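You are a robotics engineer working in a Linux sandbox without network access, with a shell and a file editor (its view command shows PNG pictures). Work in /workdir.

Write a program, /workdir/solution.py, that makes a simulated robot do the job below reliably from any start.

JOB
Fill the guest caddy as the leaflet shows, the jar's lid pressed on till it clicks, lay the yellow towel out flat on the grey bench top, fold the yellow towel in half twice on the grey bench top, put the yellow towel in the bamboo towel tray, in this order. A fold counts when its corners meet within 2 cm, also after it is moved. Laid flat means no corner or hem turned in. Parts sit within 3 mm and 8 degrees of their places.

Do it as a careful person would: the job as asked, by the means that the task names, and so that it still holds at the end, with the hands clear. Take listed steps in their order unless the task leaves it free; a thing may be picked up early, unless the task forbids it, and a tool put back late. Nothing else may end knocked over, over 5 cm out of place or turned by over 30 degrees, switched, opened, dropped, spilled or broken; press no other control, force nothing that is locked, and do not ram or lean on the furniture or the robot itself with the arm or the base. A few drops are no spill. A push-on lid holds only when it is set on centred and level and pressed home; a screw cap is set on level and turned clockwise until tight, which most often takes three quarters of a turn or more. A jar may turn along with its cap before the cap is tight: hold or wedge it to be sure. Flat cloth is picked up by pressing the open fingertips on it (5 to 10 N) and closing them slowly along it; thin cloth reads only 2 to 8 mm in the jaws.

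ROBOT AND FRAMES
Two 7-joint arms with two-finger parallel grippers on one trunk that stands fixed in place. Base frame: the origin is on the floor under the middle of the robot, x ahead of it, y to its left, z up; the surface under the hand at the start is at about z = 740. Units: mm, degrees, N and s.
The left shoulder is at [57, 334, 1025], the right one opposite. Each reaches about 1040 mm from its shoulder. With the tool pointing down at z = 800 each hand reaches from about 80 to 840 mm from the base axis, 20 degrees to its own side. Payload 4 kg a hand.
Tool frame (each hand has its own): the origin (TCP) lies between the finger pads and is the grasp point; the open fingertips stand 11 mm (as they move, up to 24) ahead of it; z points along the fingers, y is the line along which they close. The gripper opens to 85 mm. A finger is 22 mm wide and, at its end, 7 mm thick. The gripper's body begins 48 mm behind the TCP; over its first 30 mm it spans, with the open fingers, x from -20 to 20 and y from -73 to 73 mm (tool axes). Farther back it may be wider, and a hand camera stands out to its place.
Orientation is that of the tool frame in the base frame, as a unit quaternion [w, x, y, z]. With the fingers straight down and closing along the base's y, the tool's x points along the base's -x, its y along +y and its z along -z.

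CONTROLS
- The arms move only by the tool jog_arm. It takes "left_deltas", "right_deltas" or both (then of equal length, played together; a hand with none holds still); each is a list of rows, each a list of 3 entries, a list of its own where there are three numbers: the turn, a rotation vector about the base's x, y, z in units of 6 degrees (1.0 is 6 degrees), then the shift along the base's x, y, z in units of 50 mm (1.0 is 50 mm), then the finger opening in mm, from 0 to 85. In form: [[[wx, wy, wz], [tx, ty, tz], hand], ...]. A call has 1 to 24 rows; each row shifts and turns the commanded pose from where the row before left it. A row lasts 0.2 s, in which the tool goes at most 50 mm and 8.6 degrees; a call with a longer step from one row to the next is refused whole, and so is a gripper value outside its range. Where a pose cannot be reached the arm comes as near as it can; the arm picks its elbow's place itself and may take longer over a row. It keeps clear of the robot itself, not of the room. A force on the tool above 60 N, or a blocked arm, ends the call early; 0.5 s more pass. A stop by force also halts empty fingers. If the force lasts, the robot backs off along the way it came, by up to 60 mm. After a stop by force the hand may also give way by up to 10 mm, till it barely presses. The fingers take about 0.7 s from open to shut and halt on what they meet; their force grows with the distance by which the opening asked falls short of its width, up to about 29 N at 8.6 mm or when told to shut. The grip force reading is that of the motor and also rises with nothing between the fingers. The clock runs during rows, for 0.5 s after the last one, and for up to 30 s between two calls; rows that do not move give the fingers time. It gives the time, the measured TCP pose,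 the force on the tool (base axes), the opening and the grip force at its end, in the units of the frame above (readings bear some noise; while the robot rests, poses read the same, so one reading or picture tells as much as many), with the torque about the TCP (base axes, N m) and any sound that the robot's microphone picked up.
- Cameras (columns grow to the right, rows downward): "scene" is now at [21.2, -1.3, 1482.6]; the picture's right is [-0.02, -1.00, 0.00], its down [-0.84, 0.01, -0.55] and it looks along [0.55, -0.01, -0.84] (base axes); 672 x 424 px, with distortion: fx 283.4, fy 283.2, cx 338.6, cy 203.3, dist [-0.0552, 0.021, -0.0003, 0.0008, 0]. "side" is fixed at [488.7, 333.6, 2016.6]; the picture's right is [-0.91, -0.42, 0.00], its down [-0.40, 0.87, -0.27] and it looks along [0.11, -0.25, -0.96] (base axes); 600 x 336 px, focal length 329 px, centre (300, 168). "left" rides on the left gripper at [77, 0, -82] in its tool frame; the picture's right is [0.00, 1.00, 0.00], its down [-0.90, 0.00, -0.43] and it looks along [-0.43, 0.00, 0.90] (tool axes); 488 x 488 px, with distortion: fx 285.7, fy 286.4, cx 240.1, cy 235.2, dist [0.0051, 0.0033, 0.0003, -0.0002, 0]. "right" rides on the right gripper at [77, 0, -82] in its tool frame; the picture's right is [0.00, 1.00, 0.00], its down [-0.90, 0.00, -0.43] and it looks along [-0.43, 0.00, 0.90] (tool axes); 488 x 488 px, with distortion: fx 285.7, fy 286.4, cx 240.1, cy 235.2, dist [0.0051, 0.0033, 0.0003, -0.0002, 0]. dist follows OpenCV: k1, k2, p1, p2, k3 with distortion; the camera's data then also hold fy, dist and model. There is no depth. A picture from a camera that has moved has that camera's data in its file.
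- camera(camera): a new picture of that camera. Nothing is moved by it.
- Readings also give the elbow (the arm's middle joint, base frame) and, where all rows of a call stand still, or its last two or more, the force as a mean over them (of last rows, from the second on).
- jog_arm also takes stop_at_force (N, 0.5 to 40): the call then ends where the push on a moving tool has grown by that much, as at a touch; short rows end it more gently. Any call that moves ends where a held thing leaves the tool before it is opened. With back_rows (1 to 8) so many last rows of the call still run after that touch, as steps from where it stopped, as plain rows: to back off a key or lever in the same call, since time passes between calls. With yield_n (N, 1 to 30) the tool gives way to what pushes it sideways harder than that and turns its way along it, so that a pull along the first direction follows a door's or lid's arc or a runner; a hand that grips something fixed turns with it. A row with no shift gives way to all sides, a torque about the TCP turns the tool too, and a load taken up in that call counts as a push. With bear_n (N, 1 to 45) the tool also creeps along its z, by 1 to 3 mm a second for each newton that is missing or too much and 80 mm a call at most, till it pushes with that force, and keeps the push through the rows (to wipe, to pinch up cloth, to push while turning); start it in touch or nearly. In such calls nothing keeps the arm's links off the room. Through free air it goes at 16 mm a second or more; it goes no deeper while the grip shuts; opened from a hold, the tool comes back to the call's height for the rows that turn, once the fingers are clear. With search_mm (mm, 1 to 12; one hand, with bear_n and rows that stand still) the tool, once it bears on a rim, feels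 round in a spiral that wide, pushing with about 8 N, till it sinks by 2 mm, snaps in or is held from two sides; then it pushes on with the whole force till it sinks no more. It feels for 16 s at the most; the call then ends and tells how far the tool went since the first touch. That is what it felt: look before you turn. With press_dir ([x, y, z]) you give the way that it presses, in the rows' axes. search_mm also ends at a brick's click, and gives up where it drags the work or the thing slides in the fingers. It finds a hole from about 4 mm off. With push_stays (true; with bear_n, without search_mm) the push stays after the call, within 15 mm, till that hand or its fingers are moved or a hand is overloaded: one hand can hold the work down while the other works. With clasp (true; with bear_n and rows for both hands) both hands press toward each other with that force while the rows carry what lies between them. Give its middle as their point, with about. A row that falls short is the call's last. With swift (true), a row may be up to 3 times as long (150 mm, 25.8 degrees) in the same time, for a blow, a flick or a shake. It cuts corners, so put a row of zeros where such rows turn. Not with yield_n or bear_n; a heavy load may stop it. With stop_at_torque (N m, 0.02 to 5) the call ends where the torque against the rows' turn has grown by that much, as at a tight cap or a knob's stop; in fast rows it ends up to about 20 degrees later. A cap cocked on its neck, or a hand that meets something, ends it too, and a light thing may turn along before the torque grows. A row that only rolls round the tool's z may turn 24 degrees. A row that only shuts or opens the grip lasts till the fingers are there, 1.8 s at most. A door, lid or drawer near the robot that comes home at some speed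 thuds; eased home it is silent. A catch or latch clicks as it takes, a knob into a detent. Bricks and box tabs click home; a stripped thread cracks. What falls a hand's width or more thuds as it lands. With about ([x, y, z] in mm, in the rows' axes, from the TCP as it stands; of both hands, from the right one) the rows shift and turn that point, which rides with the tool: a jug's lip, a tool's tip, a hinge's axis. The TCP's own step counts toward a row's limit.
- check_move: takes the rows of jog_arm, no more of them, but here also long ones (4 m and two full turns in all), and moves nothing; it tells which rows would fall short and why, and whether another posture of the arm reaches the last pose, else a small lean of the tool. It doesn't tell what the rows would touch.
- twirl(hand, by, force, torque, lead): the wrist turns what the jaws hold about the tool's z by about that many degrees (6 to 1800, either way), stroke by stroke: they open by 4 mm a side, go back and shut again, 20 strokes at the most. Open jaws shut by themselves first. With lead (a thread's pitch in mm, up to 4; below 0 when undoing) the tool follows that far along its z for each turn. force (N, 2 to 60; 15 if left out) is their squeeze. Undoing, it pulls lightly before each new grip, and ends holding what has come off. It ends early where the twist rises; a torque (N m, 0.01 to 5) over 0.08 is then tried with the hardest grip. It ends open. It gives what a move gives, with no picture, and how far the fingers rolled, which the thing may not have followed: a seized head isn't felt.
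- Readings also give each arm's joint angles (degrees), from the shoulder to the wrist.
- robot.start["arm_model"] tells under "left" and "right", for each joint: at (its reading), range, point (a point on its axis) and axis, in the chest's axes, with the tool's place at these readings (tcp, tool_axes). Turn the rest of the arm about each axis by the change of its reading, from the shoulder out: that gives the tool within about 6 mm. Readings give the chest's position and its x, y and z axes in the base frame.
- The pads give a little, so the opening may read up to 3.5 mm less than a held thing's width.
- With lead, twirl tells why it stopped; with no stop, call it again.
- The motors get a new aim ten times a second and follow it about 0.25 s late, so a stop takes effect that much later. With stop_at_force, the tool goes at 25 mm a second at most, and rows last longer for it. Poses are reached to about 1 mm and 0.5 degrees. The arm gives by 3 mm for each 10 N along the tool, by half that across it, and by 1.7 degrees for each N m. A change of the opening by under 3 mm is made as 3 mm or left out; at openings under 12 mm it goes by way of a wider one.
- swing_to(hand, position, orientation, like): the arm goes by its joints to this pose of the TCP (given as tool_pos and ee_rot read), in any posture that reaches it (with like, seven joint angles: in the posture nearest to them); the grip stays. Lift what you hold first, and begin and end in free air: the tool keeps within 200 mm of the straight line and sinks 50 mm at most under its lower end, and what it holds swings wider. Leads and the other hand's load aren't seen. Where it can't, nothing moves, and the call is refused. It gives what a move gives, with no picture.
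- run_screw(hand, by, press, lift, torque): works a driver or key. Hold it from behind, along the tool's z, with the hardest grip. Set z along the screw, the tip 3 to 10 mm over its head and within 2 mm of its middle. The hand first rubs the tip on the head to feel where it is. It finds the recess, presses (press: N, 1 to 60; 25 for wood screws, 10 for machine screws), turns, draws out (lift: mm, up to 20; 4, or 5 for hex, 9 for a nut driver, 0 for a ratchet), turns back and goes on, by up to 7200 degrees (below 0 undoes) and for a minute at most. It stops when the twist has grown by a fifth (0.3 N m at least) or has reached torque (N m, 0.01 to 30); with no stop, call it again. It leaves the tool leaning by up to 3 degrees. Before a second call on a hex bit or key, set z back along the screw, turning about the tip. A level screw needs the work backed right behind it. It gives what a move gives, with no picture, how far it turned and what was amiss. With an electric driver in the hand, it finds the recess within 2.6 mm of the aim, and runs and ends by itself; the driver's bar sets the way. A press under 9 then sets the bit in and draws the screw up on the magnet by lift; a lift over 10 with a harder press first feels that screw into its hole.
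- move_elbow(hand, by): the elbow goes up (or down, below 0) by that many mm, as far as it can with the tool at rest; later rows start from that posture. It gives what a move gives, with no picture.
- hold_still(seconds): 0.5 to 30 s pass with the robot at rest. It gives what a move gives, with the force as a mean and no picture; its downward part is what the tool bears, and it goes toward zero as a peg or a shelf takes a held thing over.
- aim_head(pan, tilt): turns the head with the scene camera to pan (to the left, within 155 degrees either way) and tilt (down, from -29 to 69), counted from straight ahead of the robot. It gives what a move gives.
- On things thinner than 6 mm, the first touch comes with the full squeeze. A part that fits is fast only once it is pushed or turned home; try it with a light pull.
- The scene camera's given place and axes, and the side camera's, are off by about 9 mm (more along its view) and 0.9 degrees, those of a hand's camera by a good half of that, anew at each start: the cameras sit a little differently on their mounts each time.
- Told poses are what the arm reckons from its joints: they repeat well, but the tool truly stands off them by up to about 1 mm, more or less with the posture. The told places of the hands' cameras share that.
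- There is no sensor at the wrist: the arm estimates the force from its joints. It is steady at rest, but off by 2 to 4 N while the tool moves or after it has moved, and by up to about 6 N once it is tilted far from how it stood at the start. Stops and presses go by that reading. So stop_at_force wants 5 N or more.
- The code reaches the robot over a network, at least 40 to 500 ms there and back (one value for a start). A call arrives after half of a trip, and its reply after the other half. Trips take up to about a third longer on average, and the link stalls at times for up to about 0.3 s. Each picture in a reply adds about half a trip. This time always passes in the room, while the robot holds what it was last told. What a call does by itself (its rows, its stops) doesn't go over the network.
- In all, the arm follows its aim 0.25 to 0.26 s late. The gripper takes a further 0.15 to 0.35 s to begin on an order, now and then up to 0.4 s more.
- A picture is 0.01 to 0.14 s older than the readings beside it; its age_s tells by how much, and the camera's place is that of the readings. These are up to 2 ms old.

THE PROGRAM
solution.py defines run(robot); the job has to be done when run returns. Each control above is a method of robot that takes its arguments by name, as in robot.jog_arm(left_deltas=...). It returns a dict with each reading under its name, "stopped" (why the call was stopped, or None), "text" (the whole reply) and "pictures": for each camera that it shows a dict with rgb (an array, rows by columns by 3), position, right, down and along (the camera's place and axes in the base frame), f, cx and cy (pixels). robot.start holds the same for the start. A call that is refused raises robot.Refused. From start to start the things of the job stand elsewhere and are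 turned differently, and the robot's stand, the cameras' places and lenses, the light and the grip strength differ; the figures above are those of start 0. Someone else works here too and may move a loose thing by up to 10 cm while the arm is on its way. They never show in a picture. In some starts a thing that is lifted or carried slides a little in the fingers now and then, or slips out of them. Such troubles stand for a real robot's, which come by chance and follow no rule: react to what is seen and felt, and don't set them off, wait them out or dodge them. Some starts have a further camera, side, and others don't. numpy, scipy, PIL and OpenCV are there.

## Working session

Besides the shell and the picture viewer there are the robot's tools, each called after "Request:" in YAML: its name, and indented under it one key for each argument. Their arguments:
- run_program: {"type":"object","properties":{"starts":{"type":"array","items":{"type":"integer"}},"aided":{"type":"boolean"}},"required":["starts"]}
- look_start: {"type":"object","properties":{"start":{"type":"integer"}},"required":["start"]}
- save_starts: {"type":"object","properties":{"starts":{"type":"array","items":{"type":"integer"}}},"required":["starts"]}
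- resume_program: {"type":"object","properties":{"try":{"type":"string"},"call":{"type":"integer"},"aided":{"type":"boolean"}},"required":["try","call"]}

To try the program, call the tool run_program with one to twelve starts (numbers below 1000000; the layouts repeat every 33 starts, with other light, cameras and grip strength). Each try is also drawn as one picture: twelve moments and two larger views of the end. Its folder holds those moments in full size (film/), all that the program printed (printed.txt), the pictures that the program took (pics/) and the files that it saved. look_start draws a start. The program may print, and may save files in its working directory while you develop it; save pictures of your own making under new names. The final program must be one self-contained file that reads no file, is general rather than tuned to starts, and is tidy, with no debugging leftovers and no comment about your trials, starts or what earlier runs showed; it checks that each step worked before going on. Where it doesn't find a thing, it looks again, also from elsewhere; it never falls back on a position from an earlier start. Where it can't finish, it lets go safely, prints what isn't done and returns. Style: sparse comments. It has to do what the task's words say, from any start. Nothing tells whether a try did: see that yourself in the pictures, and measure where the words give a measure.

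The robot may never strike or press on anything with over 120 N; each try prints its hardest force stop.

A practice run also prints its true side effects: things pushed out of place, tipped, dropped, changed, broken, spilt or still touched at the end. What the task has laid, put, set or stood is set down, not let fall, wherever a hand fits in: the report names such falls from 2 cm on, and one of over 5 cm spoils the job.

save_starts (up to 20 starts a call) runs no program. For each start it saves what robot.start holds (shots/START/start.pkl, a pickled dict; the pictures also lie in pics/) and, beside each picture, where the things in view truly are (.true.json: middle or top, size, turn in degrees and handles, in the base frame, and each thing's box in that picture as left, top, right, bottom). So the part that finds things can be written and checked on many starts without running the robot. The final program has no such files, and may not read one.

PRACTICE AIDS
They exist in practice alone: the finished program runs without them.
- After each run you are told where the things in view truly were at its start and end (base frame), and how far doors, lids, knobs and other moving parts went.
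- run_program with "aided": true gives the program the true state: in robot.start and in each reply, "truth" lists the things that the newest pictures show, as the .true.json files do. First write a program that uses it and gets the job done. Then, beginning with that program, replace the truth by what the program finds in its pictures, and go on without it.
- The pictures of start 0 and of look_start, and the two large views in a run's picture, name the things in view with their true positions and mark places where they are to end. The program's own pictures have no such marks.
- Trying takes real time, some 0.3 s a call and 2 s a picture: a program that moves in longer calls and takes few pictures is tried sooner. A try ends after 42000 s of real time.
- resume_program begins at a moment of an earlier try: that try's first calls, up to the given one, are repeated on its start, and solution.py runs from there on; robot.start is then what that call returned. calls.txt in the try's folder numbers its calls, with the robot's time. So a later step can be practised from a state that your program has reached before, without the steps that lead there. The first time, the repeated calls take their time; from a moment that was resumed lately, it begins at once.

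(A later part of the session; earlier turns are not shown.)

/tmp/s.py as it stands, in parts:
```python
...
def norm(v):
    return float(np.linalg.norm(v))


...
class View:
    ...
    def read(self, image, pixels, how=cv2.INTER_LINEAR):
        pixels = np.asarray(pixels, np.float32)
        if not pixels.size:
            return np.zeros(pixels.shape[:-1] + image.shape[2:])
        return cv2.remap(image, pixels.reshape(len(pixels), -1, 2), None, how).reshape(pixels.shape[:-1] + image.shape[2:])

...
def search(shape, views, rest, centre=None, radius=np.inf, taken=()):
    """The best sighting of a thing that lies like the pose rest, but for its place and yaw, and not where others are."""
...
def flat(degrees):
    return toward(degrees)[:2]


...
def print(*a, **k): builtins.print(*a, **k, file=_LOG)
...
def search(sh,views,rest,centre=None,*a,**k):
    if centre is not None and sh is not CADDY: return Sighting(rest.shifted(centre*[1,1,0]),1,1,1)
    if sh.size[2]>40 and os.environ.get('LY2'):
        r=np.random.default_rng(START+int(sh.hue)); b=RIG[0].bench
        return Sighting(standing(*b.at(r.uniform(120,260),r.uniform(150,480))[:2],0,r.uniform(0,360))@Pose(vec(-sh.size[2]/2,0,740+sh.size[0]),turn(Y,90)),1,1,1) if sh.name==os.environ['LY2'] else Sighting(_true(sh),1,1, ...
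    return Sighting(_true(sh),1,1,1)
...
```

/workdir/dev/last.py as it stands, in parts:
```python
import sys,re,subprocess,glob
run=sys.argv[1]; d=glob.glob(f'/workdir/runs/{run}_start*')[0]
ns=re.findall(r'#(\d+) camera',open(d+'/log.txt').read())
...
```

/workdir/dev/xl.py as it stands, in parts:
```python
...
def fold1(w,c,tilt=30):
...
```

```bash
cd /workdir; cat dev/x24.py | cut -c1-260; sed -n '109,122p;139,148p' dev/xl.py | cut -c1-260; grep SCORE runs/045_start11/log.txt | cut -c1-120; grep -E "pinched|plan" runs/046_start11/log.txt runs/044_start11/log.txt | cut -c1-150; for s in 132 133 134 137 144 148 149 164; do echo -n "$s "; grep -B40 "SCORE fold1" runs/049_start$s/log.txt | grep -E "pinched|> plan" | tail -2 | sed -e 's/array//g' -e 's/  > //' | tr '\n' ' ' | cut -c1-200; echo; done
```

```text
@guarded
def run(robot):
    rig,w,L,R=setup(robot)
    c=np.array([[685,-21],[687,-315],[289,-322],[288,-27.]]); psi=14
    l,r=(c[0]+c[3])/2,(c[1]+c[2])/2; u=unit(r-l); yaw=heading(u)+90
    P={L:Pinch(l+15*u,yaw-psi,3,56,0,False),R:Pinch(r-15*u,yaw-psi,3,56,0,False)}; half=norm(r-l)/2-16
    def at(st,al=0,more=0): return lambda hold:[Spot(w.at(65+a,hold.hand.side*(half+more)),h,al,t) for a,h,t in st]
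    lay=at([(30,215,65),(30,160,65),(125,90,50)])
    path=lambda hold:[Spot(hold.pinch.p,70,yaw),Spot(hold.pinch.p,205,yaw)]+lay(hold)
    w.pinch(path,P); w.carry(path,slice(2),step=30)
    def show(tag):
        rig.picture('right'); d=np.array(TRUTH['yellow towel']['own_corners'],float)
        print('SCORE',tag,'top-bottom',(d[3]-d[0]).tolist(),(d[2]-d[1]).tolist())
    for tag,st,al,more,step in (
        ('T65',[(30,205,65),(30,175,65),(45,148,65),(110,90,55)],0,0,20),
        ('T65 drag',[(10,205,65),(10,175,65),(70,160,65),(110,140,65),(150,85,50)],0,0,20),
        ('T65 vertical',[(70,205,65),(70,175,65),(70,130,65),(110,85,55)],0,0,12),
        ('T30 drag',[(0,215,30),(0,190,30),(60,178,30),(100,158,30),(160,90,30)],0,0,20),
        ('T65 yawed',[(30,205,65),(30,175,65),(45,148,65),(110,90,55)],-psi,0,20),
        ('T65 taut',[(30,205,65),(30,175,65),(45,148,65),(110,90,55)],0,3,20),
        ('T65 fast',[(20,205,65),(20,190,65),(130,85,55)],0,0,48)):
        p=at(st,al,more); w.carry(p,slice(1),step=35); rig.wait(1); show(tag+' hang'); w.carry(p,slice(1,None),step=step); show(tag)
def fold1s(w,c,tilt=30,psi=15):
    rig=w.rig; L,R=rig.hands
    l,r=(c[0]+c[3])/2,(c[1]+c[2])/2; u=unit(r-l); yaw=heading(u)+90
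    P={L:Pinch(l+15*u,yaw-psi,3,56,0,False),R:Pinch(r-15*u,yaw-psi,3,56,0,False)}; half=norm(r-l)/2-16
    def at(st): return lambda hold:[Spot(w.at(55+a,hold.hand.side*half),h,0,t) for a,h,t in st]
    lay=at([(10,225,tilt),(10,190,tilt),(28,160,tilt),(125,68,tilt),(205,12,tilt),(245,8,tilt),(265,20,tilt),(285,60,tilt)])
    path=lambda hold:[Spot(hold.pinch.p,70,yaw),Spot(hold.pinch.p,205,yaw)]+lay(hold)
    w.pinch(path,P); rig.picture('right'); w.carry(path,slice(3),step=30); rig.wait(1); rig.picture('right'); w.carry(path,slice(3,7),step=20)
    w.carry(path,slice(7,8),step=15); rig.picture('right')
    rig.play({h:[(h.pose,24)] for h in P}); w.carry(path,slice(8,10),step=15); rig.picture('right')
    for h in P: h.grip=0
    w.carry(at([(215,60,0),(215,22,0)]),step=20)
    w.carry(at([(240,14,0),(262,9,0),(280,9,0),(285,50,0)]),step=8)
    w.withdraw(L,R)
def fold1t(w,c,psi=15):
    rig=w.rig; L,R=rig.hands
    l,r=(c[0]+c[3])/2,(c[1]+c[2])/2; u=unit(r-l); yaw=heading(u)+90
    P={L:Pinch(l+15*u,yaw-psi,3,56,0,False),R:Pinch(r-15*u,yaw-psi,3,56,0,False)}; half=norm(r-l)/2-13
    def at(st): return lambda hold:[Spot(w.at(65+a,hold.hand.side*half),h,0,t) for a,h,t in st]
    lay=at([(10,205,65),(10,175,65),(70,160,65),(110,140,65),(150,85,50),(212,14,35),(232,22,35),(252,60,35)])
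    path=lambda hold:[Spot(hold.pinch.p,70,yaw),Spot(hold.pinch.p,205,yaw)]+lay(hold)
    w.pinch(path,P); w.carry(path,slice(3),step=30); rig.wait(1); rig.picture('right'); w.carry(path,slice(3,8),step=16); rig.picture('right')
    rig.play({h:[(h.pose,24)] for h in P}); w.carry(path,slice(8,10),step=15); rig.picture('right')
    w.withdraw(L,R)
SCORE T65 hang top-bottom [-34.0, -16.0, 10.0] [-7.0, -8.0, 8.0]
SCORE T65 top-bottom [-22.0, -10.0, 0.0] [-21.0, -9.0, -4.0]
SCORE T65 drag hang top-bottom [-20.0, -10.0, 8.0] [-1.0, -8.0, 9.0]
SCORE T65 drag top-bottom [-2.0, -10.0, 12.0] [2.0, -9.0, 6.0]
SCORE T65 vertical hang top-bottom [-17.0, -10.0, 8.0] [-3.0, -7.0, 7.0]
SCORE T65 vertical top-bottom [-9.0, -8.0, 0.0] [-8.0, -8.0, -1.0]
SCORE T30 drag hang top-bottom [-9.0, -12.0, 2.0] [-5.0, -9.0, 6.0]
SCORE T30 drag top-bottom [-14.0, -10.0, 7.0] [-11.0, -9.0, 5.0]
SCORE T65 yawed hang top-bottom [-15.0, -6.0, 10.0] [-2.0, -5.0, 6.0]
SCORE T65 yawed top-bottom [-7.0, -7.0, 0.0] [-2.0, -6.0, 4.0]
SCORE T65 taut hang top-bottom [-7.0, -8.0, 10.0] [-1.0, -6.0, 7.0]
SCORE T65 taut top-bottom [-1.0, -6.0, 5.0] [-1.0, -6.0, 5.0]
SCORE T65 fast hang top-bottom [-4.0, -6.0, 11.0] [-1.0, -7.0, 8.0]
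SCORE T65 fast top-bottom [-15.0, -6.0, 2.0] [-15.0, -7.0, 1.0]
runs/046_start11/log.txt:  > plan 0.0 [('right', -90, 0, 56, array([ 487.9, -303.5])), ('left', 90, 0, 56, array([486.6, -39. ]))]
runs/046_start11/log.txt:  > pinched [6.7, 7.7]
runs/046_start11/log.txt:  > plan 8.6 [('right', -90, 0, 78, array([327.4, -53.3])), ('left', -90, 30, 78, array([480.3, -56.9]))]
runs/046_start11/log.txt:  > pinched [7.7, 11.3]
runs/044_start11/log.txt:  > plan 0.0 [('right', 90, 0, 56, array([ 487.9, -303.5])), ('left', 90, 0, 56, array([486.6, -39. ]))]
runs/044_start11/log.txt:  > pinched [6.5, 7.2]
runs/044_start11/log.txt:  > plan 6.2 [('right', -90, 0, 78, array([381.9, -51. ])), ('left', -90, 30, 78, array([534.9, -51.8]))]
runs/044_start11/log.txt:  > pinched [10.3, 7.9]
132 plan 1.2 [('right', 90, 0, 56, ([ 450.5, -297.6])), ('left', 90, 0, 56, ([442.8, -28.3]))] pinched [6.0, 6.0] 

133 plan 2.6 [('right', 90, 0, 56, ([ 444.7, -287.3])), ('left', 90, -16, 56, ([437.2, -20.3]))] pinched [6.8, 3.6] 

134 plan 0.5 [('right', 90, 0, 56, ([ 438.6, -285.5])), ('left', 90, 0, 56, ([429.9, -18.4]))] pinched [8.1, 6.8] 

137 plan 0.4 [('right', 90, 0, 56, ([ 440.1, -291.6])), ('left', 90, 0, 56, ([435.3, -23. ]))] pinched [5.2, 7.5] 

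144 plan 0.7 [('right', 90, 0, 56, ([ 441.7, -344.8])), ('left', 90, 0, 56, ([433. , -77.3]))] pinched [6.5, 4.0] 

148 plan 0.7 [('right', 90, 0, 56, ([ 496.7, -393.9])), ('left', 90, 0, 56, ([ 487.1, -124. ]))] pinched [8.1, 6.7] 

149 plan 1.2 [('right', 90, 0, 56, ([ 434.5, -397.5])), ('left', 90, 0, 56, ([ 429.7, -128.4]))] pinched [8.8, 4.8] 

164 plan 1.8 [('right', 90, 0, 56, ([ 443.1, -203.6])), ('left', -90, 0, 56, ([435.8,  63.8]))] pinched [6.8, 4.3] 
```

```bash
cd /workdir; cat > /tmp/t.py <<'E'
import glob,re,numpy as np
for d in sorted(glob.glob('/workdir/runs/04[79]_start*')):
    log=open(d+'/log.txt').read()
    if 'SCORE fold1' not in log: continue
    c=np.array(eval(re.search(r'SCORE flat.*?(\[\[.*\]\])',log)[1]),float)[:,:2]; f=np.array(eval(re.search(r'SCORE fold1.*?(\[\[.*\]\])',log)[1]),float)[:,:2]
    m=c.mean(0); names=[('F' if p[0]>m[0] else 'N')+('L' if p[1]>m[1] else 'R') for p in c]; C=dict(zip(names,c)); F=dict(zip(names,f))
    part=log[log.index('SCORE flat'):log.index('SCORE fold1')]
    pl=re.search(r'> plan .*',part)[0]; P=[np.array(x.split(','),float) for x in re.findall(r'array\(\[(.*?)\]',pl)]
    ac=(F['FL']-F['FR']); ac/=np.linalg.norm(ac); A=np.array([[ac[1],-ac[0]],ac])
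    dl,dr=A@(F['NL']-F['FL']),A@(F['NR']-F['FR'])
    print(d.split('start')[-1],''.join(n+' ' for n in names),'L %+3.0f%+3.0f R %+3.0f%+3.0f'%(*dl,*dr),'pinch err R',np.round(P[0]-(C['FR']+C['NR'])/2),'L',np.round(P[1]-(C['FL']+C['NL'])/2),re.findall(r"', (-?\d+), (-?\d+),",pl),re.findall(r'pinched (.*)',part))
E
python3 /tmp/t.py | tr -d "'"
```

```text
67 NR NL FL FR  L -18 -3 R  +2 -5 pinch err R [ 1. 12.] L [  1. -16.] [(90, 0), (90, 0)] [[7.5, 7.2]]
69 FR FL NL NR  L -31-11 R  -0-12 pinch err R [ 2. 13.] L [  2. -14.] [(-90, 0), (90, 0)] [[4.7, 4.7]]
71 NR NL FL FR  L  -9 +6 R  -6 +5 pinch err R [ 4. 15.] L [  4. -14.] [(90, 0), (90, 0)] [[6.8, 5.9]]
80 FL FR NR NL  L -17 -2 R  +2 -4 pinch err R [-0. 14.] L [  1. -15.] [(-90, 0), (90, 0)] [[7.6, 4.4]]
82 NR NL FL FR  L -15 -6 R  +4 -6 pinch err R [ 0. 13.] L [ -1. -14.] [(-90, 0), (90, 0)] [[7.8, 4.3]]
83 FL FR NR NL  L -14 +5 R  -6 +6 pinch err R [ 3. 12.] L [  4. -15.] [(-90, 0), (90, 0)] [[5.9, 6.4]]
87 FL FR NR NL  L  -9 -5 R  +4 -5 pinch err R [ 1. 13.] L [ -2. -16.] [(90, 0), (90, 0)] [[7.6, 6.5]]
90 FL FR NR NL  L -12 +2 R  +1 -1 pinch err R [ 2. 16.] L [  2. -15.] [(90, 0), (-90, 0)] [[5.2, 4.3]]
94 FL FR NR NL  L -12 -4 R  +5 -5 pinch err R [ 3. 13.] L [  1. -14.] [(90, 0), (90, 0)] [[6.5, 7.6]]
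96 NR NL FL FR  L -11 +1 R  +4 -1 pinch err R [-1. 17.] L [  1. -14.] [(90, 0), (90, 0)] [[7.6, 8.4]]
132 FL FR NR NL  L  -6 +6 R  -7 +4 pinch err R [-2. 13.] L [ -7. -14.] [(90, 0), (90, 0)] [[6.0, 6.0]]
133 FL FR NR NL  L -17 -6 R  +4 -8 pinch err R [-2. 15.] L [ -9. -13.] [(90, 0), (90, -16)] [[6.8, 3.6]]
134 FL FR NR NL  L -15 -2 R  +4 -6 pinch err R [-3. 16.] L [-10. -13.] [(90, 0), (90, 0)] [[8.1, 6.8]]
137 FL FR NR NL  L  -5 +3 R  -6 +2 pinch err R [-1. 13.] L [ -8. -15.] [(90, 0), (90, 0)] [[5.2, 7.5]]
144 FL FR NR NL  L -11 +0 R  -2 -4 pinch err R [-1. 12.] L [ -6. -16.] [(90, 0), (90, 0)] [[6.5, 4.0]]
148 FL FR NR NL  L -15 +2 R  -0 -1 pinch err R [-0. 14.] L [ -8. -14.] [(90, 0), (90, 0)] [[8.1, 6.7]]
149 FL FR NR NL  L -13 +1 R  +5 -2 pinch err R [ 0. 12.] L [ -8. -16.] [(90, 0), (90, 0)] [[8.8, 4.8]]
156 NL NR FR FL  L +19+30 R  -9+30 pinch err R [-1. 14.] L [ -7. -14.] [(90, 0), (90, 0)] [[7.1, 7.1]]
164 FL FR NR NL  L -20 +2 R -11 -2 pinch err R [-0. 12.] L [ -9. -17.] [(90, 0), (-90, 0)] [[6.8, 4.3]]
```

```bash
cd /workdir; for d in runs/049_start*; do echo -n "${d#*start} "; head -1 $d/log.txt | awk '{printf "%s ", strftime("%H:%M",$3)}'; grep -B12 "SCORE flat" $d/log.txt | grep -oE "t=[0-9.]+ w=[0-9]+" | tail -1 | tr '\n' ' '; grep -oE "t=[0-9.]+ w=[0-9]+" $d/log.txt | tail -1; done; grep -B1 -A0 "SCORE" runs/045_start11/log.txt | head -0; grep -oE "t=[0-9.]+ w=[0-9]+" runs/046_start11/log.txt | sed -n '1p;$p'; sed -n "/SCORE flat/,/SCORE fold1/p" runs/049_start132/log.txt | sed -e 's/j\[[^]]*\]//g' -e 's/  */ /g' | cut -c1-170
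```

```text
132 18:39 t=200.3 w=1183 t=348.4 w=2290
133 18:39 t=207.0 w=1293 t=352.4 w=2434
134 18:39 t=223.1 w=1268 t=370.7 w=2398
135 18:39 t=452.0 w=2877
137 18:39 t=229.4 w=1266 t=408.5 w=2458
139 18:39 t=676.3 w=2154
144 18:38 t=231.1 w=1381 t=389.0 w=2548
148 18:39 t=214.1 w=1234 t=357.5 w=2344
149 18:38 t=210.6 w=1340 t=375.5 w=2518
156 18:39 t=331.2 w=2211 t=450.8 w=2848
162 18:39 t=466.5 w=1393
164 18:39 t=230.0 w=1405 t=403.2 w=2629
t=137.1 w=12
t=208.7 w=845
SCORE flat t 200.3 open 1.0 top 746.0 spread 498 pairs [295, 298] [[648, -12, 746], [652, -307, 746], [253, -315, 745], [251, -17, 743]]
 > plan 1.2 [('right', 90, 0, 56, array([ 450.5, -297.6])), ('left', 90, 0, 56, array([442.8, -28.3]))]
#82 jog_a t=206.9 w=1211 r [ 451.6 -298.7 898.2] F[ 1.2 -1.6 -1.3] o56.0 
#83 jog_a t=209.9 w=1222 l [443.2 -29.3 899.8] F[0.5 1. 0.8] o56.4 
#84 jog_a t=212.5 w=1234 l [441.7 -26.2 768.6] F[ 1.5 -0.6 -0.5] o56.4 r [ 450.2 -296.8 769.1] F[ 0. -1.5 -1.2] o56.0 
#85 jog_a t=213.7 w=1243 {'bear_n': 10.0, 'press_dir': [0, 0, -1]} l [442.6 -26.8 762.6] F[0.7 1.2 8.1] o56.8 r [ 450.9 -297.2 763.1] F[ 0. -1.9 10.5] o56.4 
#86 jog_a t=223.3 w=1353 {'bear_n': 10.0, 'press_dir': [0, 0, -1]} l [443. -29.2 767.1] F[ 0.9 -0.2 10.4] o6.0 r [ 451.9 -296.6 767.4] F[2.1 1.3 9.7] o6.0 
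 > pinched [6.0, 6.0]
#87 jog_a t=227.4 w=1408 l [418. -11.3 966.5] F[-0.7 -1.1 -1. ] o6.0 r [ 265. -244.3 959.5] F[1.8 0.6 0.4] o5.6 
#88 hold_ t=229.0 w=1423 {'seconds': 1} l [418.1 -11.4 966.9] F[ 0.3 -1. -1.6] o6.0 r [ 265.5 -244.3 959.8] F[ 1.6 0.8 -0.1] o5.6 
#89 jog_a t=233.7 w=1479 l [ 575. -127.4 778.3] F[0.9 0.4 1.5] o6.0 r [ 423.8 -358.2 779.8] F[-0.4 -0.3 1.9] o5.2 
#90 jog_a t=235.0 w=1492 l [ 575. -127.4 778.6] F[ 1.6 -0.1 0.9] o24.0 r [ 423.8 -358.2 779.9] F[-0.6 -1.1 1.8] o24.4 
#91 jog_a t=236.6 w=1503 l [ 605.2 -150.1 825.6] F[-0.2 1.5 -0.5] o24.0 r [ 456.7 -380.1 826.2] F[ 0.8 -1.5 0. ] o24.4 
#92 jog_a t=238.8 w=1510 l [ 603.4 -147.9 953.9] F[1. 1. 0.2] o24.0 r [ 456.8 -380.8 955.9] F[ 1.3 -0.9 -1.1] o24.4 
#93 jog_a t=243.2 w=1521 l [ 385.9 348.8 1020.4] F[1.5 0.6 0.3] o24.0 
#94 swing t=247.1 w=1531 r [ 445.4 -278.4 1013.1] F[-0.6 -0.1 -1.5] o24.4 
#95 swing t=250.9 w=1539 r [ 435.4 -178.6 1070. ] F[ 0.8 -2.2 -0.4] o24.4 
#96 jog_a t=252.3 w=1545 r [ 435.5 -178.6 1069.9] F[ 0.5 -2.2 -1.3] o84.8 
#97 camera right ('[[442, -23, 743], [260, -256, 743], [257, -249, 750], [441, -15, 749]]', 0.53, 756.0)
 outline area 60940 blind 0.00 [ 412. -374.] a89 s298/200 [ 598. -138.] a88 s199/300 [440. -13.] a93 s295/199 [ 254. -249.] a95 s199/298
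 > fold1 [[598, -138], [440, -13], [254, -249], [412, -374]] [201. 301. 201. 300.] 5
SCORE fold1 t 252.3 open 0.53 top 756.0 spread 301 pairs [8, 8] [[442, -23, 743], [260, -256, 743], [257, -249, 750], [441, -15, 749]]
```

```bash
cd /workdir; cat > dev/folds.py <<'E'
# folds.py RUN... : top leaf minus bottom leaf after fold 1 (L, R); after fold 2 the same pairs, and the step between the pairs' middles
import sys,glob,re,numpy as np
for run in sys.argv[1:]:
  for d in sorted(glob.glob(f'/workdir/runs/{run}_start*')):
    log=open(d+'/log.txt').read(); out=[d.split('start')[-1]]
    S={m[1]:(float(m[2]),int(m[3]),np.array(eval(m[4]),float)[:,:2]) for m in re.finditer(r'SCORE (\w+) t ([\d.]+) .*spread (\d+) .*?(\[\[.*\]\])',log)}
    Q={m[1]:(np.array(eval(m[2]),float),re.sub(r'\. *',' ',m[3]).strip()) for m in re.finditer(r'> (fold1|fold2|slid) (\[\[.*?\]\]) \[(.*?)\]',log)}
    out.append('T%d B%d'%(log.count('> Trouble'),log.count('> blunt')))
    if 'fold1' in S:
        c=S['flat'][2]; m=c.mean(0); I={('F' if p[0]>m[0] else 'N')+('L' if p[1]>m[1] else 'R'):i for i,p in enumerate(c)}
        out.append('t%.0f%s'%(S['flat'][0],'' if (I['FR']-I['FL'])%4==1 else ' acw'))
        t,b=('F','N') if 'CARRY' in log else ('N','F')
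        f=S['fold1'][2]; ac=f[I[b+'L']]-f[I[b+'R']]; w=np.linalg.norm(ac); ac/=w; A=np.array([[ac[1],-ac[0]],ac]); ix=[I[k] for k in (b+'L',t+'L',b+'R',t+'R')]
        L0,L1,R0,R1=f[ix]@A.T; out.append('F1 L%+3.0f%+3.0f R%+3.0f%+3.0f w%.0f'%(*(L1-L0),*(R1-R0),w)+(' [%s]'%Q['fold1'][1] if 'fold1' in Q else ''))
        if 'fold2' in S:
            o=L0; L0,L1,R0,R1=S['fold2'][2][ix]@A.T; q=Q['fold1'][0]@A.T
            out.append('F2 R%+3.0f%+3.0f mid%+3.0f%+3.0f R1-q%+3.0f%+3.0f moved%+3.0f%+3.0f sp%d [%s]'%(*(R1-R0),*(R0+R1-L0-L1)/2,*(R1-q[1]),*(L0-o),S['fold2'][1],Q['fold2'][1]))
    out+=['%s%d'%(k[0],S[k][1]) for k in ('slid','tray') if k in S]
    if len(out)>2: print(*out,sep='|')
E
python3 dev/folds.py 047 049 | cut -d'|' -f1,4,5 | sed 's/\[[^]]*\]//g'
```

```text
67|F1 L-18 -3 R +2 -5 w296 |F2 R -5+31 mid -9-15 R1-q -1 -5 moved +1 -6 sp37 
69|F1 L-31-11 R -0-12 w296 |F2 R -6+40 mid -4-15 R1-q +2 +2 moved -5 -8 sp44 
71|F1 L -9 +6 R -6 +5 w297 |F2 R -6+12 mid +0 +1 R1-q +1 -2 moved +0 -4 sp13 
80|F1 L-17 -2 R +2 -4 w296 |F2 R -5+32 mid -5-16 R1-q -2 -4 moved -3 -5 sp35 
82|F1 L-15 -6 R +4 -6 w296 |F2 R -2+26 mid -6 -2 R1-q +4 +7 moved +2 -4 sp26 
83|F1 L-14 +5 R -6 +6 w296 |F2 R -0+15 mid +1 -1 R1-q +9 +0 moved +2 -3 sp15 
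87|F1 L -9 -5 R +4 -5 w297 |F2 R +2+35 mid -6-18 R1-q -1 -6 moved -1 -8 sp41 
90|F1 L-12 +2 R +1 -1 w295 |F2 R-14+52 mid -9-76 R1-q-35-56 moved +1 -5 sp103 
94|F1 L-12 -4 R +5 -5 w296 |F2 R +3+36 mid -2 -6 R1-q +2 -4 moved -4-15 sp36 
96|F1 L-11 +1 R +4 -1 w295 |F2 R +2+28 mid +5 -5 R1-q +8 -3 moved -2 -8 sp28 
132|F1 L -6 +6 R -7 +4 w296 |F2 R -7+16 mid +9 +2 R1-q +9 -0 moved -1 -7 sp18 
133|F1 L-17 -6 R +4 -8 w295 |F2 R +1+29 mid -8-12 R1-q +1 -7 moved -3-10 sp35 
134|F1 L-15 -2 R +4 -6 w295 |F2 R -4+31 mid -6-14 R1-q +0 -4 moved -1 -6 sp33 
137|F1 L -5 +3 R -6 +2 w296 |F2 R-12+24 mid +5 -8 R1-q +0 -5 moved -3 -6 sp26 
144|F1 L-11 +0 R -2 -4 w293 |F2 R -9+27 mid -5-10 R1-q -3 -6 moved +0 -9 sp28 
148|F1 L-15 +2 R -0 -1 w295 |F2 R +4+26 mid +2 -3 R1-q+12 +8 moved -1 -1 sp26 
149|F1 L-13 +1 R +5 -2 w295 |F2 R -5+31 mid-10-17 R1-q -2 -4 moved +2 -1 sp35 
156|F1 L+19+30 R -9+30 w297 |F2 R -9 +0 mid +6-16 R1-q-10-34 moved -2 -3 sp36 
164|F1 L-20 +2 R-11 -2 w294 |F2 R -8+22 mid+21 -4 R1-q+26 +4 moved -1 -3 sp38 
```

```bash
cd /workdir; ls dev; wc -l dev/p*.py; cat dev/p55_towel.py
```

```text
base0.py
build.sh
c.sh
cal0.npy
cal1.npy
dev_common.py
exp.py
fake15.py
fake3.py
fake30.py
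fake40.py
fake8.py
folds.py
g.sh
geo0.py
kin0.py
last.py
lg.sh
mock.py
mockall.sh
mont.py
none.py
off.py
old2_p50.py
old3_p50.py
old4_p50.py
old4_p55.py
old5_p10.py
old5_p50.py
old5_p55.py
old6_p30.py
old6_p35.py
old6_p55.py
old_p50.py
ov.py
p10_core.py
p20_vision.py
p25_bench.py
p30_parts.py
p35_caddy.py
p40_outline.py
p50_cloth.py
p55_towel.py
p90_main.py
pick.py
prof.py
s.sh
sheet.py
strip.py
t1.py
t10.py
t11.py
t12.py
t13.py
t14.py
t15.py
t2.py
t20.py
t3.py
t4.py
t5.py
t6.py
t7.py
t8.py
t9.py
tl.py
x1.py
x10.py
x11.py
x12.py
x13.py
x14.py
x15.py
x16.py
x17.py
x18.py
x19.py
x2.py
x20.py
x21.py
x22.py
x23.py
x24.py
x25.py
x3.py
x30.py
x4.py
x40.py
x41.py
x5.py
x6.py
x7.py
x8.py
x9.py
xl.py
xlib.py
   507 dev/p10_core.py
   144 dev/p20_vision.py
    21 dev/p25_bench.py
   261 dev/p30_parts.py
   428 dev/p35_caddy.py
   130 dev/p40_outline.py
   187 dev/p50_cloth.py
   357 dev/p55_towel.py
     8 dev/p90_main.py
    17 dev/pick.py
     6 dev/prof.py
  2066 total


# ---------------------------------------------------------------- the towel

HEM_RANGE = 35.0, 140.0
SKEW, FOLD_TILT, BERTH_YAW = 18.0, 48.0, -36.0
HALVED_DEPTH = 198.0


class TowelWork(Fingers):
    def __init__(self, rig, caddy):
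        super().__init__(rig)
        self.caddy, (self.left, self.right) = caddy, rig.hands
        self.tray = self.lane = self.tip = None
        rig.obstacles = [(FULL_CADDY, caddy)]

    @property
    def bench(self):
        return self.rig.bench

    def at(self, x, y):
        """A point so far in from the bench's front edge and to the left of the free lane's middle."""
        return vec(self.bench.front + x, self.lane + y)

    # ---- looking

    def find_tray(self):
        places = [self.bench.at(*place) for place in ((420, -420), (300, -380), (400, -250))]
        for place in ([self.tray.p] if self.tray else []) + places:
            view = self.right.look_at(place, -40, 0, 400)
            sighting = search(BAMBOO, [view], standing(0, 0, self.bench.z))
            report("tray", BAMBOO, sighting)
            if sighting.good and sighting.seen > 0.8:
                self.tray = standing(*sighting.pose.p, wrap(sighting.pose.yaw, 180))
                return view
        raise Trouble("the towel tray was not found")

    def prepare(self):
        """Finds the tray and picks the lane between it and the caddy."""
        self.left.park()
        view = self.find_tray()
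        low, high = self.tray.apply(BAMBOO.points)[:, 1].max(), self.caddy.apply(CADDY.points)[:, 1].min()
        self.lane = min((low + high) / 2, low + TOWEL_SHORT / 2 + 60)
        self.rig.resurvey([view, self.glance(self.right, self.at(280, 15), -90, 470)])

    def glance(self, hand, centre, yaw, height):
        eye = vec(centre, self.bench.z + height)
        poses = [hand.eased(Pose(eye + back * unit(self.at(250, 0) - centre) @ np.eye(2, 3) - 15 * toward(yaw), facing(yaw + aside, -8)))
                 for back in (0, 70, 140) for aside in (0, 25, -25, 50, -50)]
        hand.travel(next((pose for pose in poses if hand.route(pose)[0] < 6), poses[0]), grip=85)
        view = hand.look()
        view.hide(self.caddy.apply(FULL_CADDY.solids[1]))
        return view

    def survey(self, hand, centre, yaw, height, thickness=3.0, whole=True):
        """The towel's outline; more pictures are taken where it is missing or runs out of sight."""
        views, elsewhere = [], [self.at(*place) for place in ((380, 100), (200, -200), (150, 200))]
        while True:
            views.append(self.glance(hand, centre, yaw, height))
            outline = see_towel(views, self.bench, self.bench.z + thickness, [self.tray.apply(BAMBOO.points), self.caddy.apply(FULL_CADDY.points)])
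            note(views[-1], outline)
            if outline is None:
                if not elsewhere:
                    raise Trouble("the towel was not found")
                centre, height = elsewhere.pop(0), 400
            elif whole and outline.blind.any() and len(views) < 3:
                centre = (outline.rim[outline.blind].mean(0) * 2 + outline.middle) / 3
            else:
                return outline

    # ---- laying it flat

    def abreast(self, stations, span, inward, y=0.0):
        """A path for two corners side by side; inward is the left one's, and the right one's mirrors it."""
        return lambda hold: [hold.pinch.spot(self.at(x, y + hold.hand.side * (span + more) / 2), height, hold.hand.side * inward)
                             for x, height, more in stations]

    @staticmethod
    def on_corner(corner, creased):
        """The pinches that may take a corner, best first."""
        sides = (-1, 1) if norm(corner.sides[0]) > min(60, norm(corner.sides[1])) else (1, -1)
        return [Pinch.across(corner)] * creased + [Pinch.on_hem(corner, side) for side in sides]

    def take_corner(self, hand, path, corners):
        try:
            self.pinch(path, *[{hand: pinch} for corner in corners for pinch in self.on_corner(corner, True)], tries=1)
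        except Missed:
            self.release(hand)
            self.pinch(path, *[{hand: pinch} for corner in corners for pinch in self.on_corner(corner, False)])

    def trail(self, corners):
        """Lifts the towel by one of the corners and lays it down in a line behind the right hand."""
        end = vec(self.bench.front + 100, self.bench.middle - 470)
        lines = [heading(self.bench.at(x, 0)[:2] - end) for x in range(150, 400, 20)]
        line = max(lines, key=lambda line: min(norm(end + 540 * flat(line) - self.caddy.p[:2]), 190) + line / 90)

        def path(hold):
            return [Spot(hold.pinch.p, 150, hold.pinch.along),
                    *[hold.pinch.spot(end + run * flat(line), height, line) for run, height in ((490, 500), (255, 255), (30, 30), (0, 14))]]

        self.take_corner(self.right, path, corners)
        self.carry(path, slice(2), step=40)
        self.rig.wait(1)
        self.carry(path, slice(2, None))
        return end + 390 * flat(line)

    def lay_diagonal(self, tip):
        """With one corner held, takes the opposite one and lays the diagonal so that the other two show."""
        span = np.hypot(TOWEL_SHORT, TOWEL_LONG) - 12
        path = self.abreast([(220, 200, -20), (280, 310, -15), (280, 310, 0), (440, 270, 0), (400, 205, 0), (300, 170, 0),
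                             (230, 150, 0), (100, 35, 0), (70, 14, 0)], span, -90, -20)
        self.take_corner(self.left, path, [tip])
        self.carry(path, slice(2))
        self.carry(self.abreast([(280, 310, 45)], span, -90, -20), step=3, stop_at_force=5)
        report("span", norm(self.holds[self.left].place - self.holds[self.right].place))
        self.carry(path, slice(2, 3))
        self.shake(45 * Z)
        self.carry(path, slice(3, 4))
        self.rig.wait(1)
        self.carry(path, slice(4, None), step=25)

    def lay_flat(self, pinches, away):
        """Hangs the towel by a short hem and lays it down along the lane."""
        stations = ([(200, 200, -25), (80, 420, -15), (30, 400, -4), (65, 335, -4), (420, 60, -4), (495, 14, -4)] if away else
                    [(250, 220, -25), (470, 410, -15), (505, 395, -4), (475, 335, -4), (125, 60, -4), (55, 14, -4)])
        path = self.abreast(stations, TOWEL_SHORT, -135 if away else -45)
        self.pinch(path, pinches)
        self.carry(path, slice(3))
        self.rig.wait(1)
        self.carry(path, slice(3, None), step=25)
        self.release(*self.rig.hands)

    def open_up(self, outline, attempt):
        """From any heap to a towel that lies roughly flat."""
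        def promise(corner):
            return norm(corner.p - outline.middle) - 2 * abs(corner.angle - 90) if self.tip is None else -norm(corner.p - self.tip)

        corners = sorted(outline.corners, key=promise, reverse=True)
        if not corners:
            raise Trouble("the towel shows no corner")
        self.tip = None
        tail = self.trail((corners[attempt % min(2, len(corners)):] + corners)[:3])
        held = self.holds[self.right].place
        tip = max(self.survey(self.left, tail, 70, 330, whole=False).corners, key=lambda c: norm(c.p - held), default=None)
        report("tip", tip and (tip.p, round(tip.angle), round(norm(tip.p - held))))
        if tip is None or norm(tip.p - held) < 380:
            self.tip = tip and tip.p
            raise Trouble("the towel was not held by a corner")
        self.lay_diagonal(tip)
        self.release(self.right)
        outline = self.survey(self.right, self.at(220, -20), -60, 400, whole=False)
        self.lay_flat({self.right: self.on_peak(outline, self.holds[self.left].place)}, away=True)

    @staticmethod
    def on_peak(outline, held):
        """The pinch for the other end of the short hem that is held, whose tip may be tucked under."""
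        peaks = [c for c in outline.corners if 215 < norm(c.p - held) < 310 and abs(c.angle - 90) < 25 and c.p[0] > held[0] + 100]
        report("peaks", [c.p - held for c in peaks])
        if peaks:
            return Pinch.on_hem(max(peaks, key=lambda c: c.p[1]), 1)
        rim = outline.rim[(np.abs(np.linalg.norm(outline.rim - held, axis=1) - 255) < 65) & (outline.rim[:, 0] > held[0] + 100)]
        if not len(rim):
            raise Trouble("no third corner showed")
        tip = rim[(rim @ flat(15)).argmax()]
        blunt = Corner(tip, heading(held - tip) + 45, 90, None)
        tucked = np.clip(275 - norm(tip - held), 0, 50)
        report("blunt", tip - held)
        return Pinch.on_hem(blunt, 1)._replace(corner=blunt._replace(p=tip + tucked * unit(tip - held)))

    def lay_again(self, hems):
        a, b = max(hems, key=lambda hem: min(norm(hem[0].sides[1]), norm(hem[1].sides[0])))
        away = a.p[1] < b.p[1]
        first, second = (self.right, self.left) if away else (self.left, self.right)
        self.lay_flat({first: Pinch.on_hem(a, 1), second: Pinch.on_hem(b, -1)}, away)

    def smooth(self, quad):
        """Drags the towel by its near or its far corners, whichever have more room; that pulls it straight."""
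        near = quad.points[:, 0].mean() > self.bench.front + np.mean(HEM_RANGE) + TOWEL_LONG / 2 - 10
        x = HEM_RANGE[0] + 24 if near else HEM_RANGE[1] + TOWEL_LONG - 24
        strokes = {}
        for hand, i in zip(self.rig.hands, (1, 2) if near else (0, 3)):
            inward = quad.corners[i].inward if quad.corners[i] else quad.yaw + 225 + 90 * i
            strokes[hand] = quad.points[i] + 34 * flat(inward), self.at(x, hand.side * (TOWEL_SHORT / 2 - 21))
        self.drag(strokes)

    def spread(self):
        """Works on the towel till it lies flat in the lane; gives its corners."""
        smoothed = laid = opened = 0
        for _ in range(14):
            self.left.park()
            outline = self.survey(self.right, self.at(280, 15), -90, 470)
            quad = outline.quad()
            slack = np.array([TOWEL_LONG, TOWEL_SHORT] * 2) - quad.sides
            astray = quad.points.mean(0) - self.at(np.mean(HEM_RANGE) + TOWEL_LONG / 2, 0)
            report("quad", quad.points.round().astype(int).tolist(), [int(bool(c)) for c in quad.corners], round(quad.gap), slack.round(), astray.round(), round(quad.yaw), round(outline.area / TOWEL_LONG / TOWEL_SHORT, 2))
            if (all(quad.corners) and quad.gap < 7 + smoothed and slack.max() < 4 + 1.5 * smoothed and slack.min() > -15
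                    and (np.abs(astray) < [75, 30]).all() and abs(quad.yaw) < 8):
                return quad
            try:
                if outline.area > 0.84 * TOWEL_LONG * TOWEL_SHORT and quad.sides[::2].mean() > 330 and smoothed < 2 + all(quad.corners):
                    smoothed += 1
                    self.smooth(quad)
                elif outline.short_hems() and laid < 2:
                    smoothed, laid = 0, laid + 1
                    self.lay_again(outline.short_hems())
                else:
                    smoothed, laid, opened = 0, 0, opened + 1
                    self.open_up(outline, (opened - 1) // 2)
            except Trouble as trouble:
                report("Trouble", trouble)
                self.let_go()
        raise Trouble("the towel could not be laid flat")

    def let_go(self):
        """Lowers whatever is held onto the bench and opens the fingers."""
        full = [hold for hand, hold in self.holds.items() if hand.grip == 0 and hand.opening > 2.2]
        if full:
            middle = np.mean([hold.place for hold in full], axis=0)
            aloft = max(hold.hand.pose.p[2] for hold in full) > self.bench.z + 80
            aside = (np.clip(middle, self.at(150, -50), self.at(250, 50)) - middle) * aloft
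            self.rig.move({hold.hand: [hold.pose(Spot(hold.place + aside, 25, heading(hold.along)))] for hold in full},
                          may_stop=True, roughly=True)
        if self.holds:
            self.release(*self.holds)

    # ---- folding

    def first_fold(self, quad, berth):
        """Pinches and path that lift the towel by its middle and lay it down halved, with its hems at the berth.

        The skew of the pinches sets the upper leaf a little to the left, which the second fold takes back."""
        left, right = quad.points[:2].mean(0), quad.points[2:].mean(0)
        across = unit(left - right)
        yaw, half = heading(across) - 90, norm(left - right) / 2 - 13
        pinches = {hand: Pinch(middle - 15 * hand.side * across, yaw + SKEW, 3, 56, follow=False)
                   for hand, middle in zip(self.rig.hands, (left - 7 * flat(yaw), right))}
        stations = ((-25, 205, 65), (-25, 175, 65), (35, 160, 65), (75, 140, 65), (115, 85, 50), (177, 14, 35), (197, 22, 35), (217, 60, 35))

        def path(hold):
            side = hold.hand.side * half
            between = (hold.pinch.p - side * across + berth.p[:2]) / 2 + side * flat((yaw + berth.yaw) / 2 + 90)
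            return [Spot(hold.pinch.p, 70, yaw), Spot(hold.pinch.p, 205, yaw), Spot(between, 215, (yaw + berth.yaw) / 2, 30),
                    *[Spot(berth.apply([ahead, side, 0])[:2], height, berth.yaw, tilt) for ahead, height, tilt in stations]]

        return pinches, path

    def second_fold(self, start, goal):
        """Pinches and path that carry the near right corner, and the edge behind it, over onto the goal."""
        along = heading(goal - start)
        ahead, behind = flat(along), flat(along - 90)
        insets = {self.left: 15, self.right: HALVED_DEPTH - 30}
        pinches = {hand: Pinch(start + 32 * ahead + inset * behind, along, 6, 78, 5) for hand, inset in insets.items()}
        stations = ((220, 35, 0, 0), (158, 100, 0, 0), (128, 92, 0.8, 0), (82, 45, 1, 3), (70, 20, 1, 3),
                    (44, 74, 1, 3), (19, 87, 1, 3), (38, 170, 0.4, 3))

        def path(hold):
            near = hold.hand is self.left
            return [Spot(goal - short * ahead + (insets[hold.hand] + aside) * behind, height + 8 * (not near), along, tilt * FOLD_TILT * near)
                    for short, height, tilt, aside in stations]

        return pinches, path

    def halve(self, quad):
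        berth = standing(*self.bench.at(135, -125), BERTH_YAW)
        pinches, path = self.first_fold(quad, berth)
        self.pinch(path, pinches)
        self.carry(path, slice(4), step=30)
        self.rig.wait(1)
        self.carry(path, slice(4, 9), step=16)
        self.rig.play({hand: [(hand.pose, 24)] for hand in pinches})
        self.carry(path, slice(9, None), step=15)
        self.withdraw(*pinches)
        self.left.park()
        return self.survey(self.right, berth.apply([95, 0, 0])[:2], BERTH_YAW - 90, 330, 7).quad(BERTH_YAW)

    def quarter(self, quad, width):
        """Folds the halved towel, whose leaves are that wide, to the left."""
        end, start = quad.points[1:3]
        goal = start + unit(end - start) * (norm(end - start) + width) / 2
        pinches, path = self.second_fold(start, goal)
        self.pinch(path, pinches)
        self.carry(path, slice(2), step=20)
        self.carry(path, slice(2, 3), step=20)
        self.carry(path, slice(3, 5), step=15)
        # The leading finger stays while the other one draws back, then sweeps the turned-up edge over.
        self.rig.play({hand: [(hand.pose.shifted(-hold.along * (opening / 2 - 6) + Z * max(0, hold.along[2] * (opening - 12))), opening)
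                              for opening in (24, 36, 48, 60, 70, 70, 70, 70)] for hand, hold in self.holds.items()})
        ahead = vec(unit(end - start), 0)
        self.rig.move({hand: [hand.eased(hand.pose.shifted(run * ahead + rise * Z)) for run, rise in ((45, 32), (70, 45))]
                       for hand in pinches}, step=8)
        self.carry(path, slice(7, None))
        self.holds.clear()
        self.left.park()
        return self.survey(self.right, (goal * 3 + start) / 4 + 95 * flat(quad.yaw), quad.yaw - 50, 230, 12).quad(quad.yaw)

    # ---- putting it away

    def bring_to_tray(self, quad):
        """Slides the folded towel in front of the tray."""
        start, goal = quad.points.mean(0), self.tray.apply([-270, 0, 0])[:2]
        goal[0] = max(goal[0], self.bench.front + 125)
        corner = vec(goal[0], min(start[1], goal[1] + 260))
        self.slide(self.right, start, quad.yaw, [((start + corner) / 2, (quad.yaw + self.tray.yaw) / 2),
                                                 *[(corner + t * (goal - corner), self.tray.yaw) for t in (0, 0.33, 0.67, 1)]], 16)
        return self.survey(self.right, goal + (10, 0), -30, 230, 12).quad(self.tray.yaw)

    def put_away(self, quad):
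        """Takes the folded towel by its far edge and draws it over the rim into the tray."""
        edge, back = quad.points[::3].mean(0), quad.yaw + 180

        def path(_):
            return [Spot(edge + 50 * flat(back), 48, back),
                    *[Spot(self.tray.apply([x, 0, 0])[:2], height, self.tray.yaw + 180)
                      for x, height in ((-170, 100), (-97, 115), (-42, 112), (3, 78), (42, 48), (60, 30))]]

        self.pinch(path, {self.right: Pinch(edge + 25 * flat(back), back, 12, 66, 11)})
        self.carry(path, slice(3), step=15)
        self.carry(path, slice(3, None), step=12)
        self.release(self.right)

    def in_tray(self):
        """How far the towel reaches out over the rim of the tray."""
        self.tray = self.sight_tray(self.glance(self.right, self.tray.p[:2], -40, 300))
        outline = self.survey(self.right, self.tray.p[:2], -40, 300, 26)
        local = self.tray.inverse().apply(np.c_[outline.rim, np.full(len(outline.rim), self.bench.z)])[:, :2]
        report("in tray", local.min(0), local.max(0))
        return (np.abs(local) - BAMBOO.size[:2]).max()

    def sight_tray(self, view):
        sighting = fit(BAMBOO, self.tray, [view], [10, 10, 0, 0, 0, 4], (16, 12, 9, 6, 4, 3, 2, 1.5))
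        report("tray", BAMBOO, sighting)
        return sighting.pose if sighting.support > 0.5 else self.tray

    def fold(self):
        quad = self.spread()
        score("flat")
        halved = self.halve(quad)
        show("fold1", halved)
        if np.abs(halved.sides - [HALVED_DEPTH, TOWEL_SHORT] * 2).max() > 45:
            raise Trouble("the first fold went wrong")
        folded = self.quarter(halved, quad.sides[1::2].mean())
        show("fold2", folded)
        if np.abs(folded.sides - [HALVED_DEPTH, TOWEL_SHORT / 2] * 2).max() > 45:
            raise Trouble("the second fold went wrong")
        return folded

    def finish(self):
        persist(self.prepare, 2)
        folded = persist(self.fold, 3, self.let_go)
        self.find_tray()
        quad = self.bring_to_tray(folded)
        show("slid", quad)
        self.put_away(quad)
        beyond = self.in_tray()
        score("tray")
        if beyond > 8:
            raise Trouble("the towel is not all in the tray")
```

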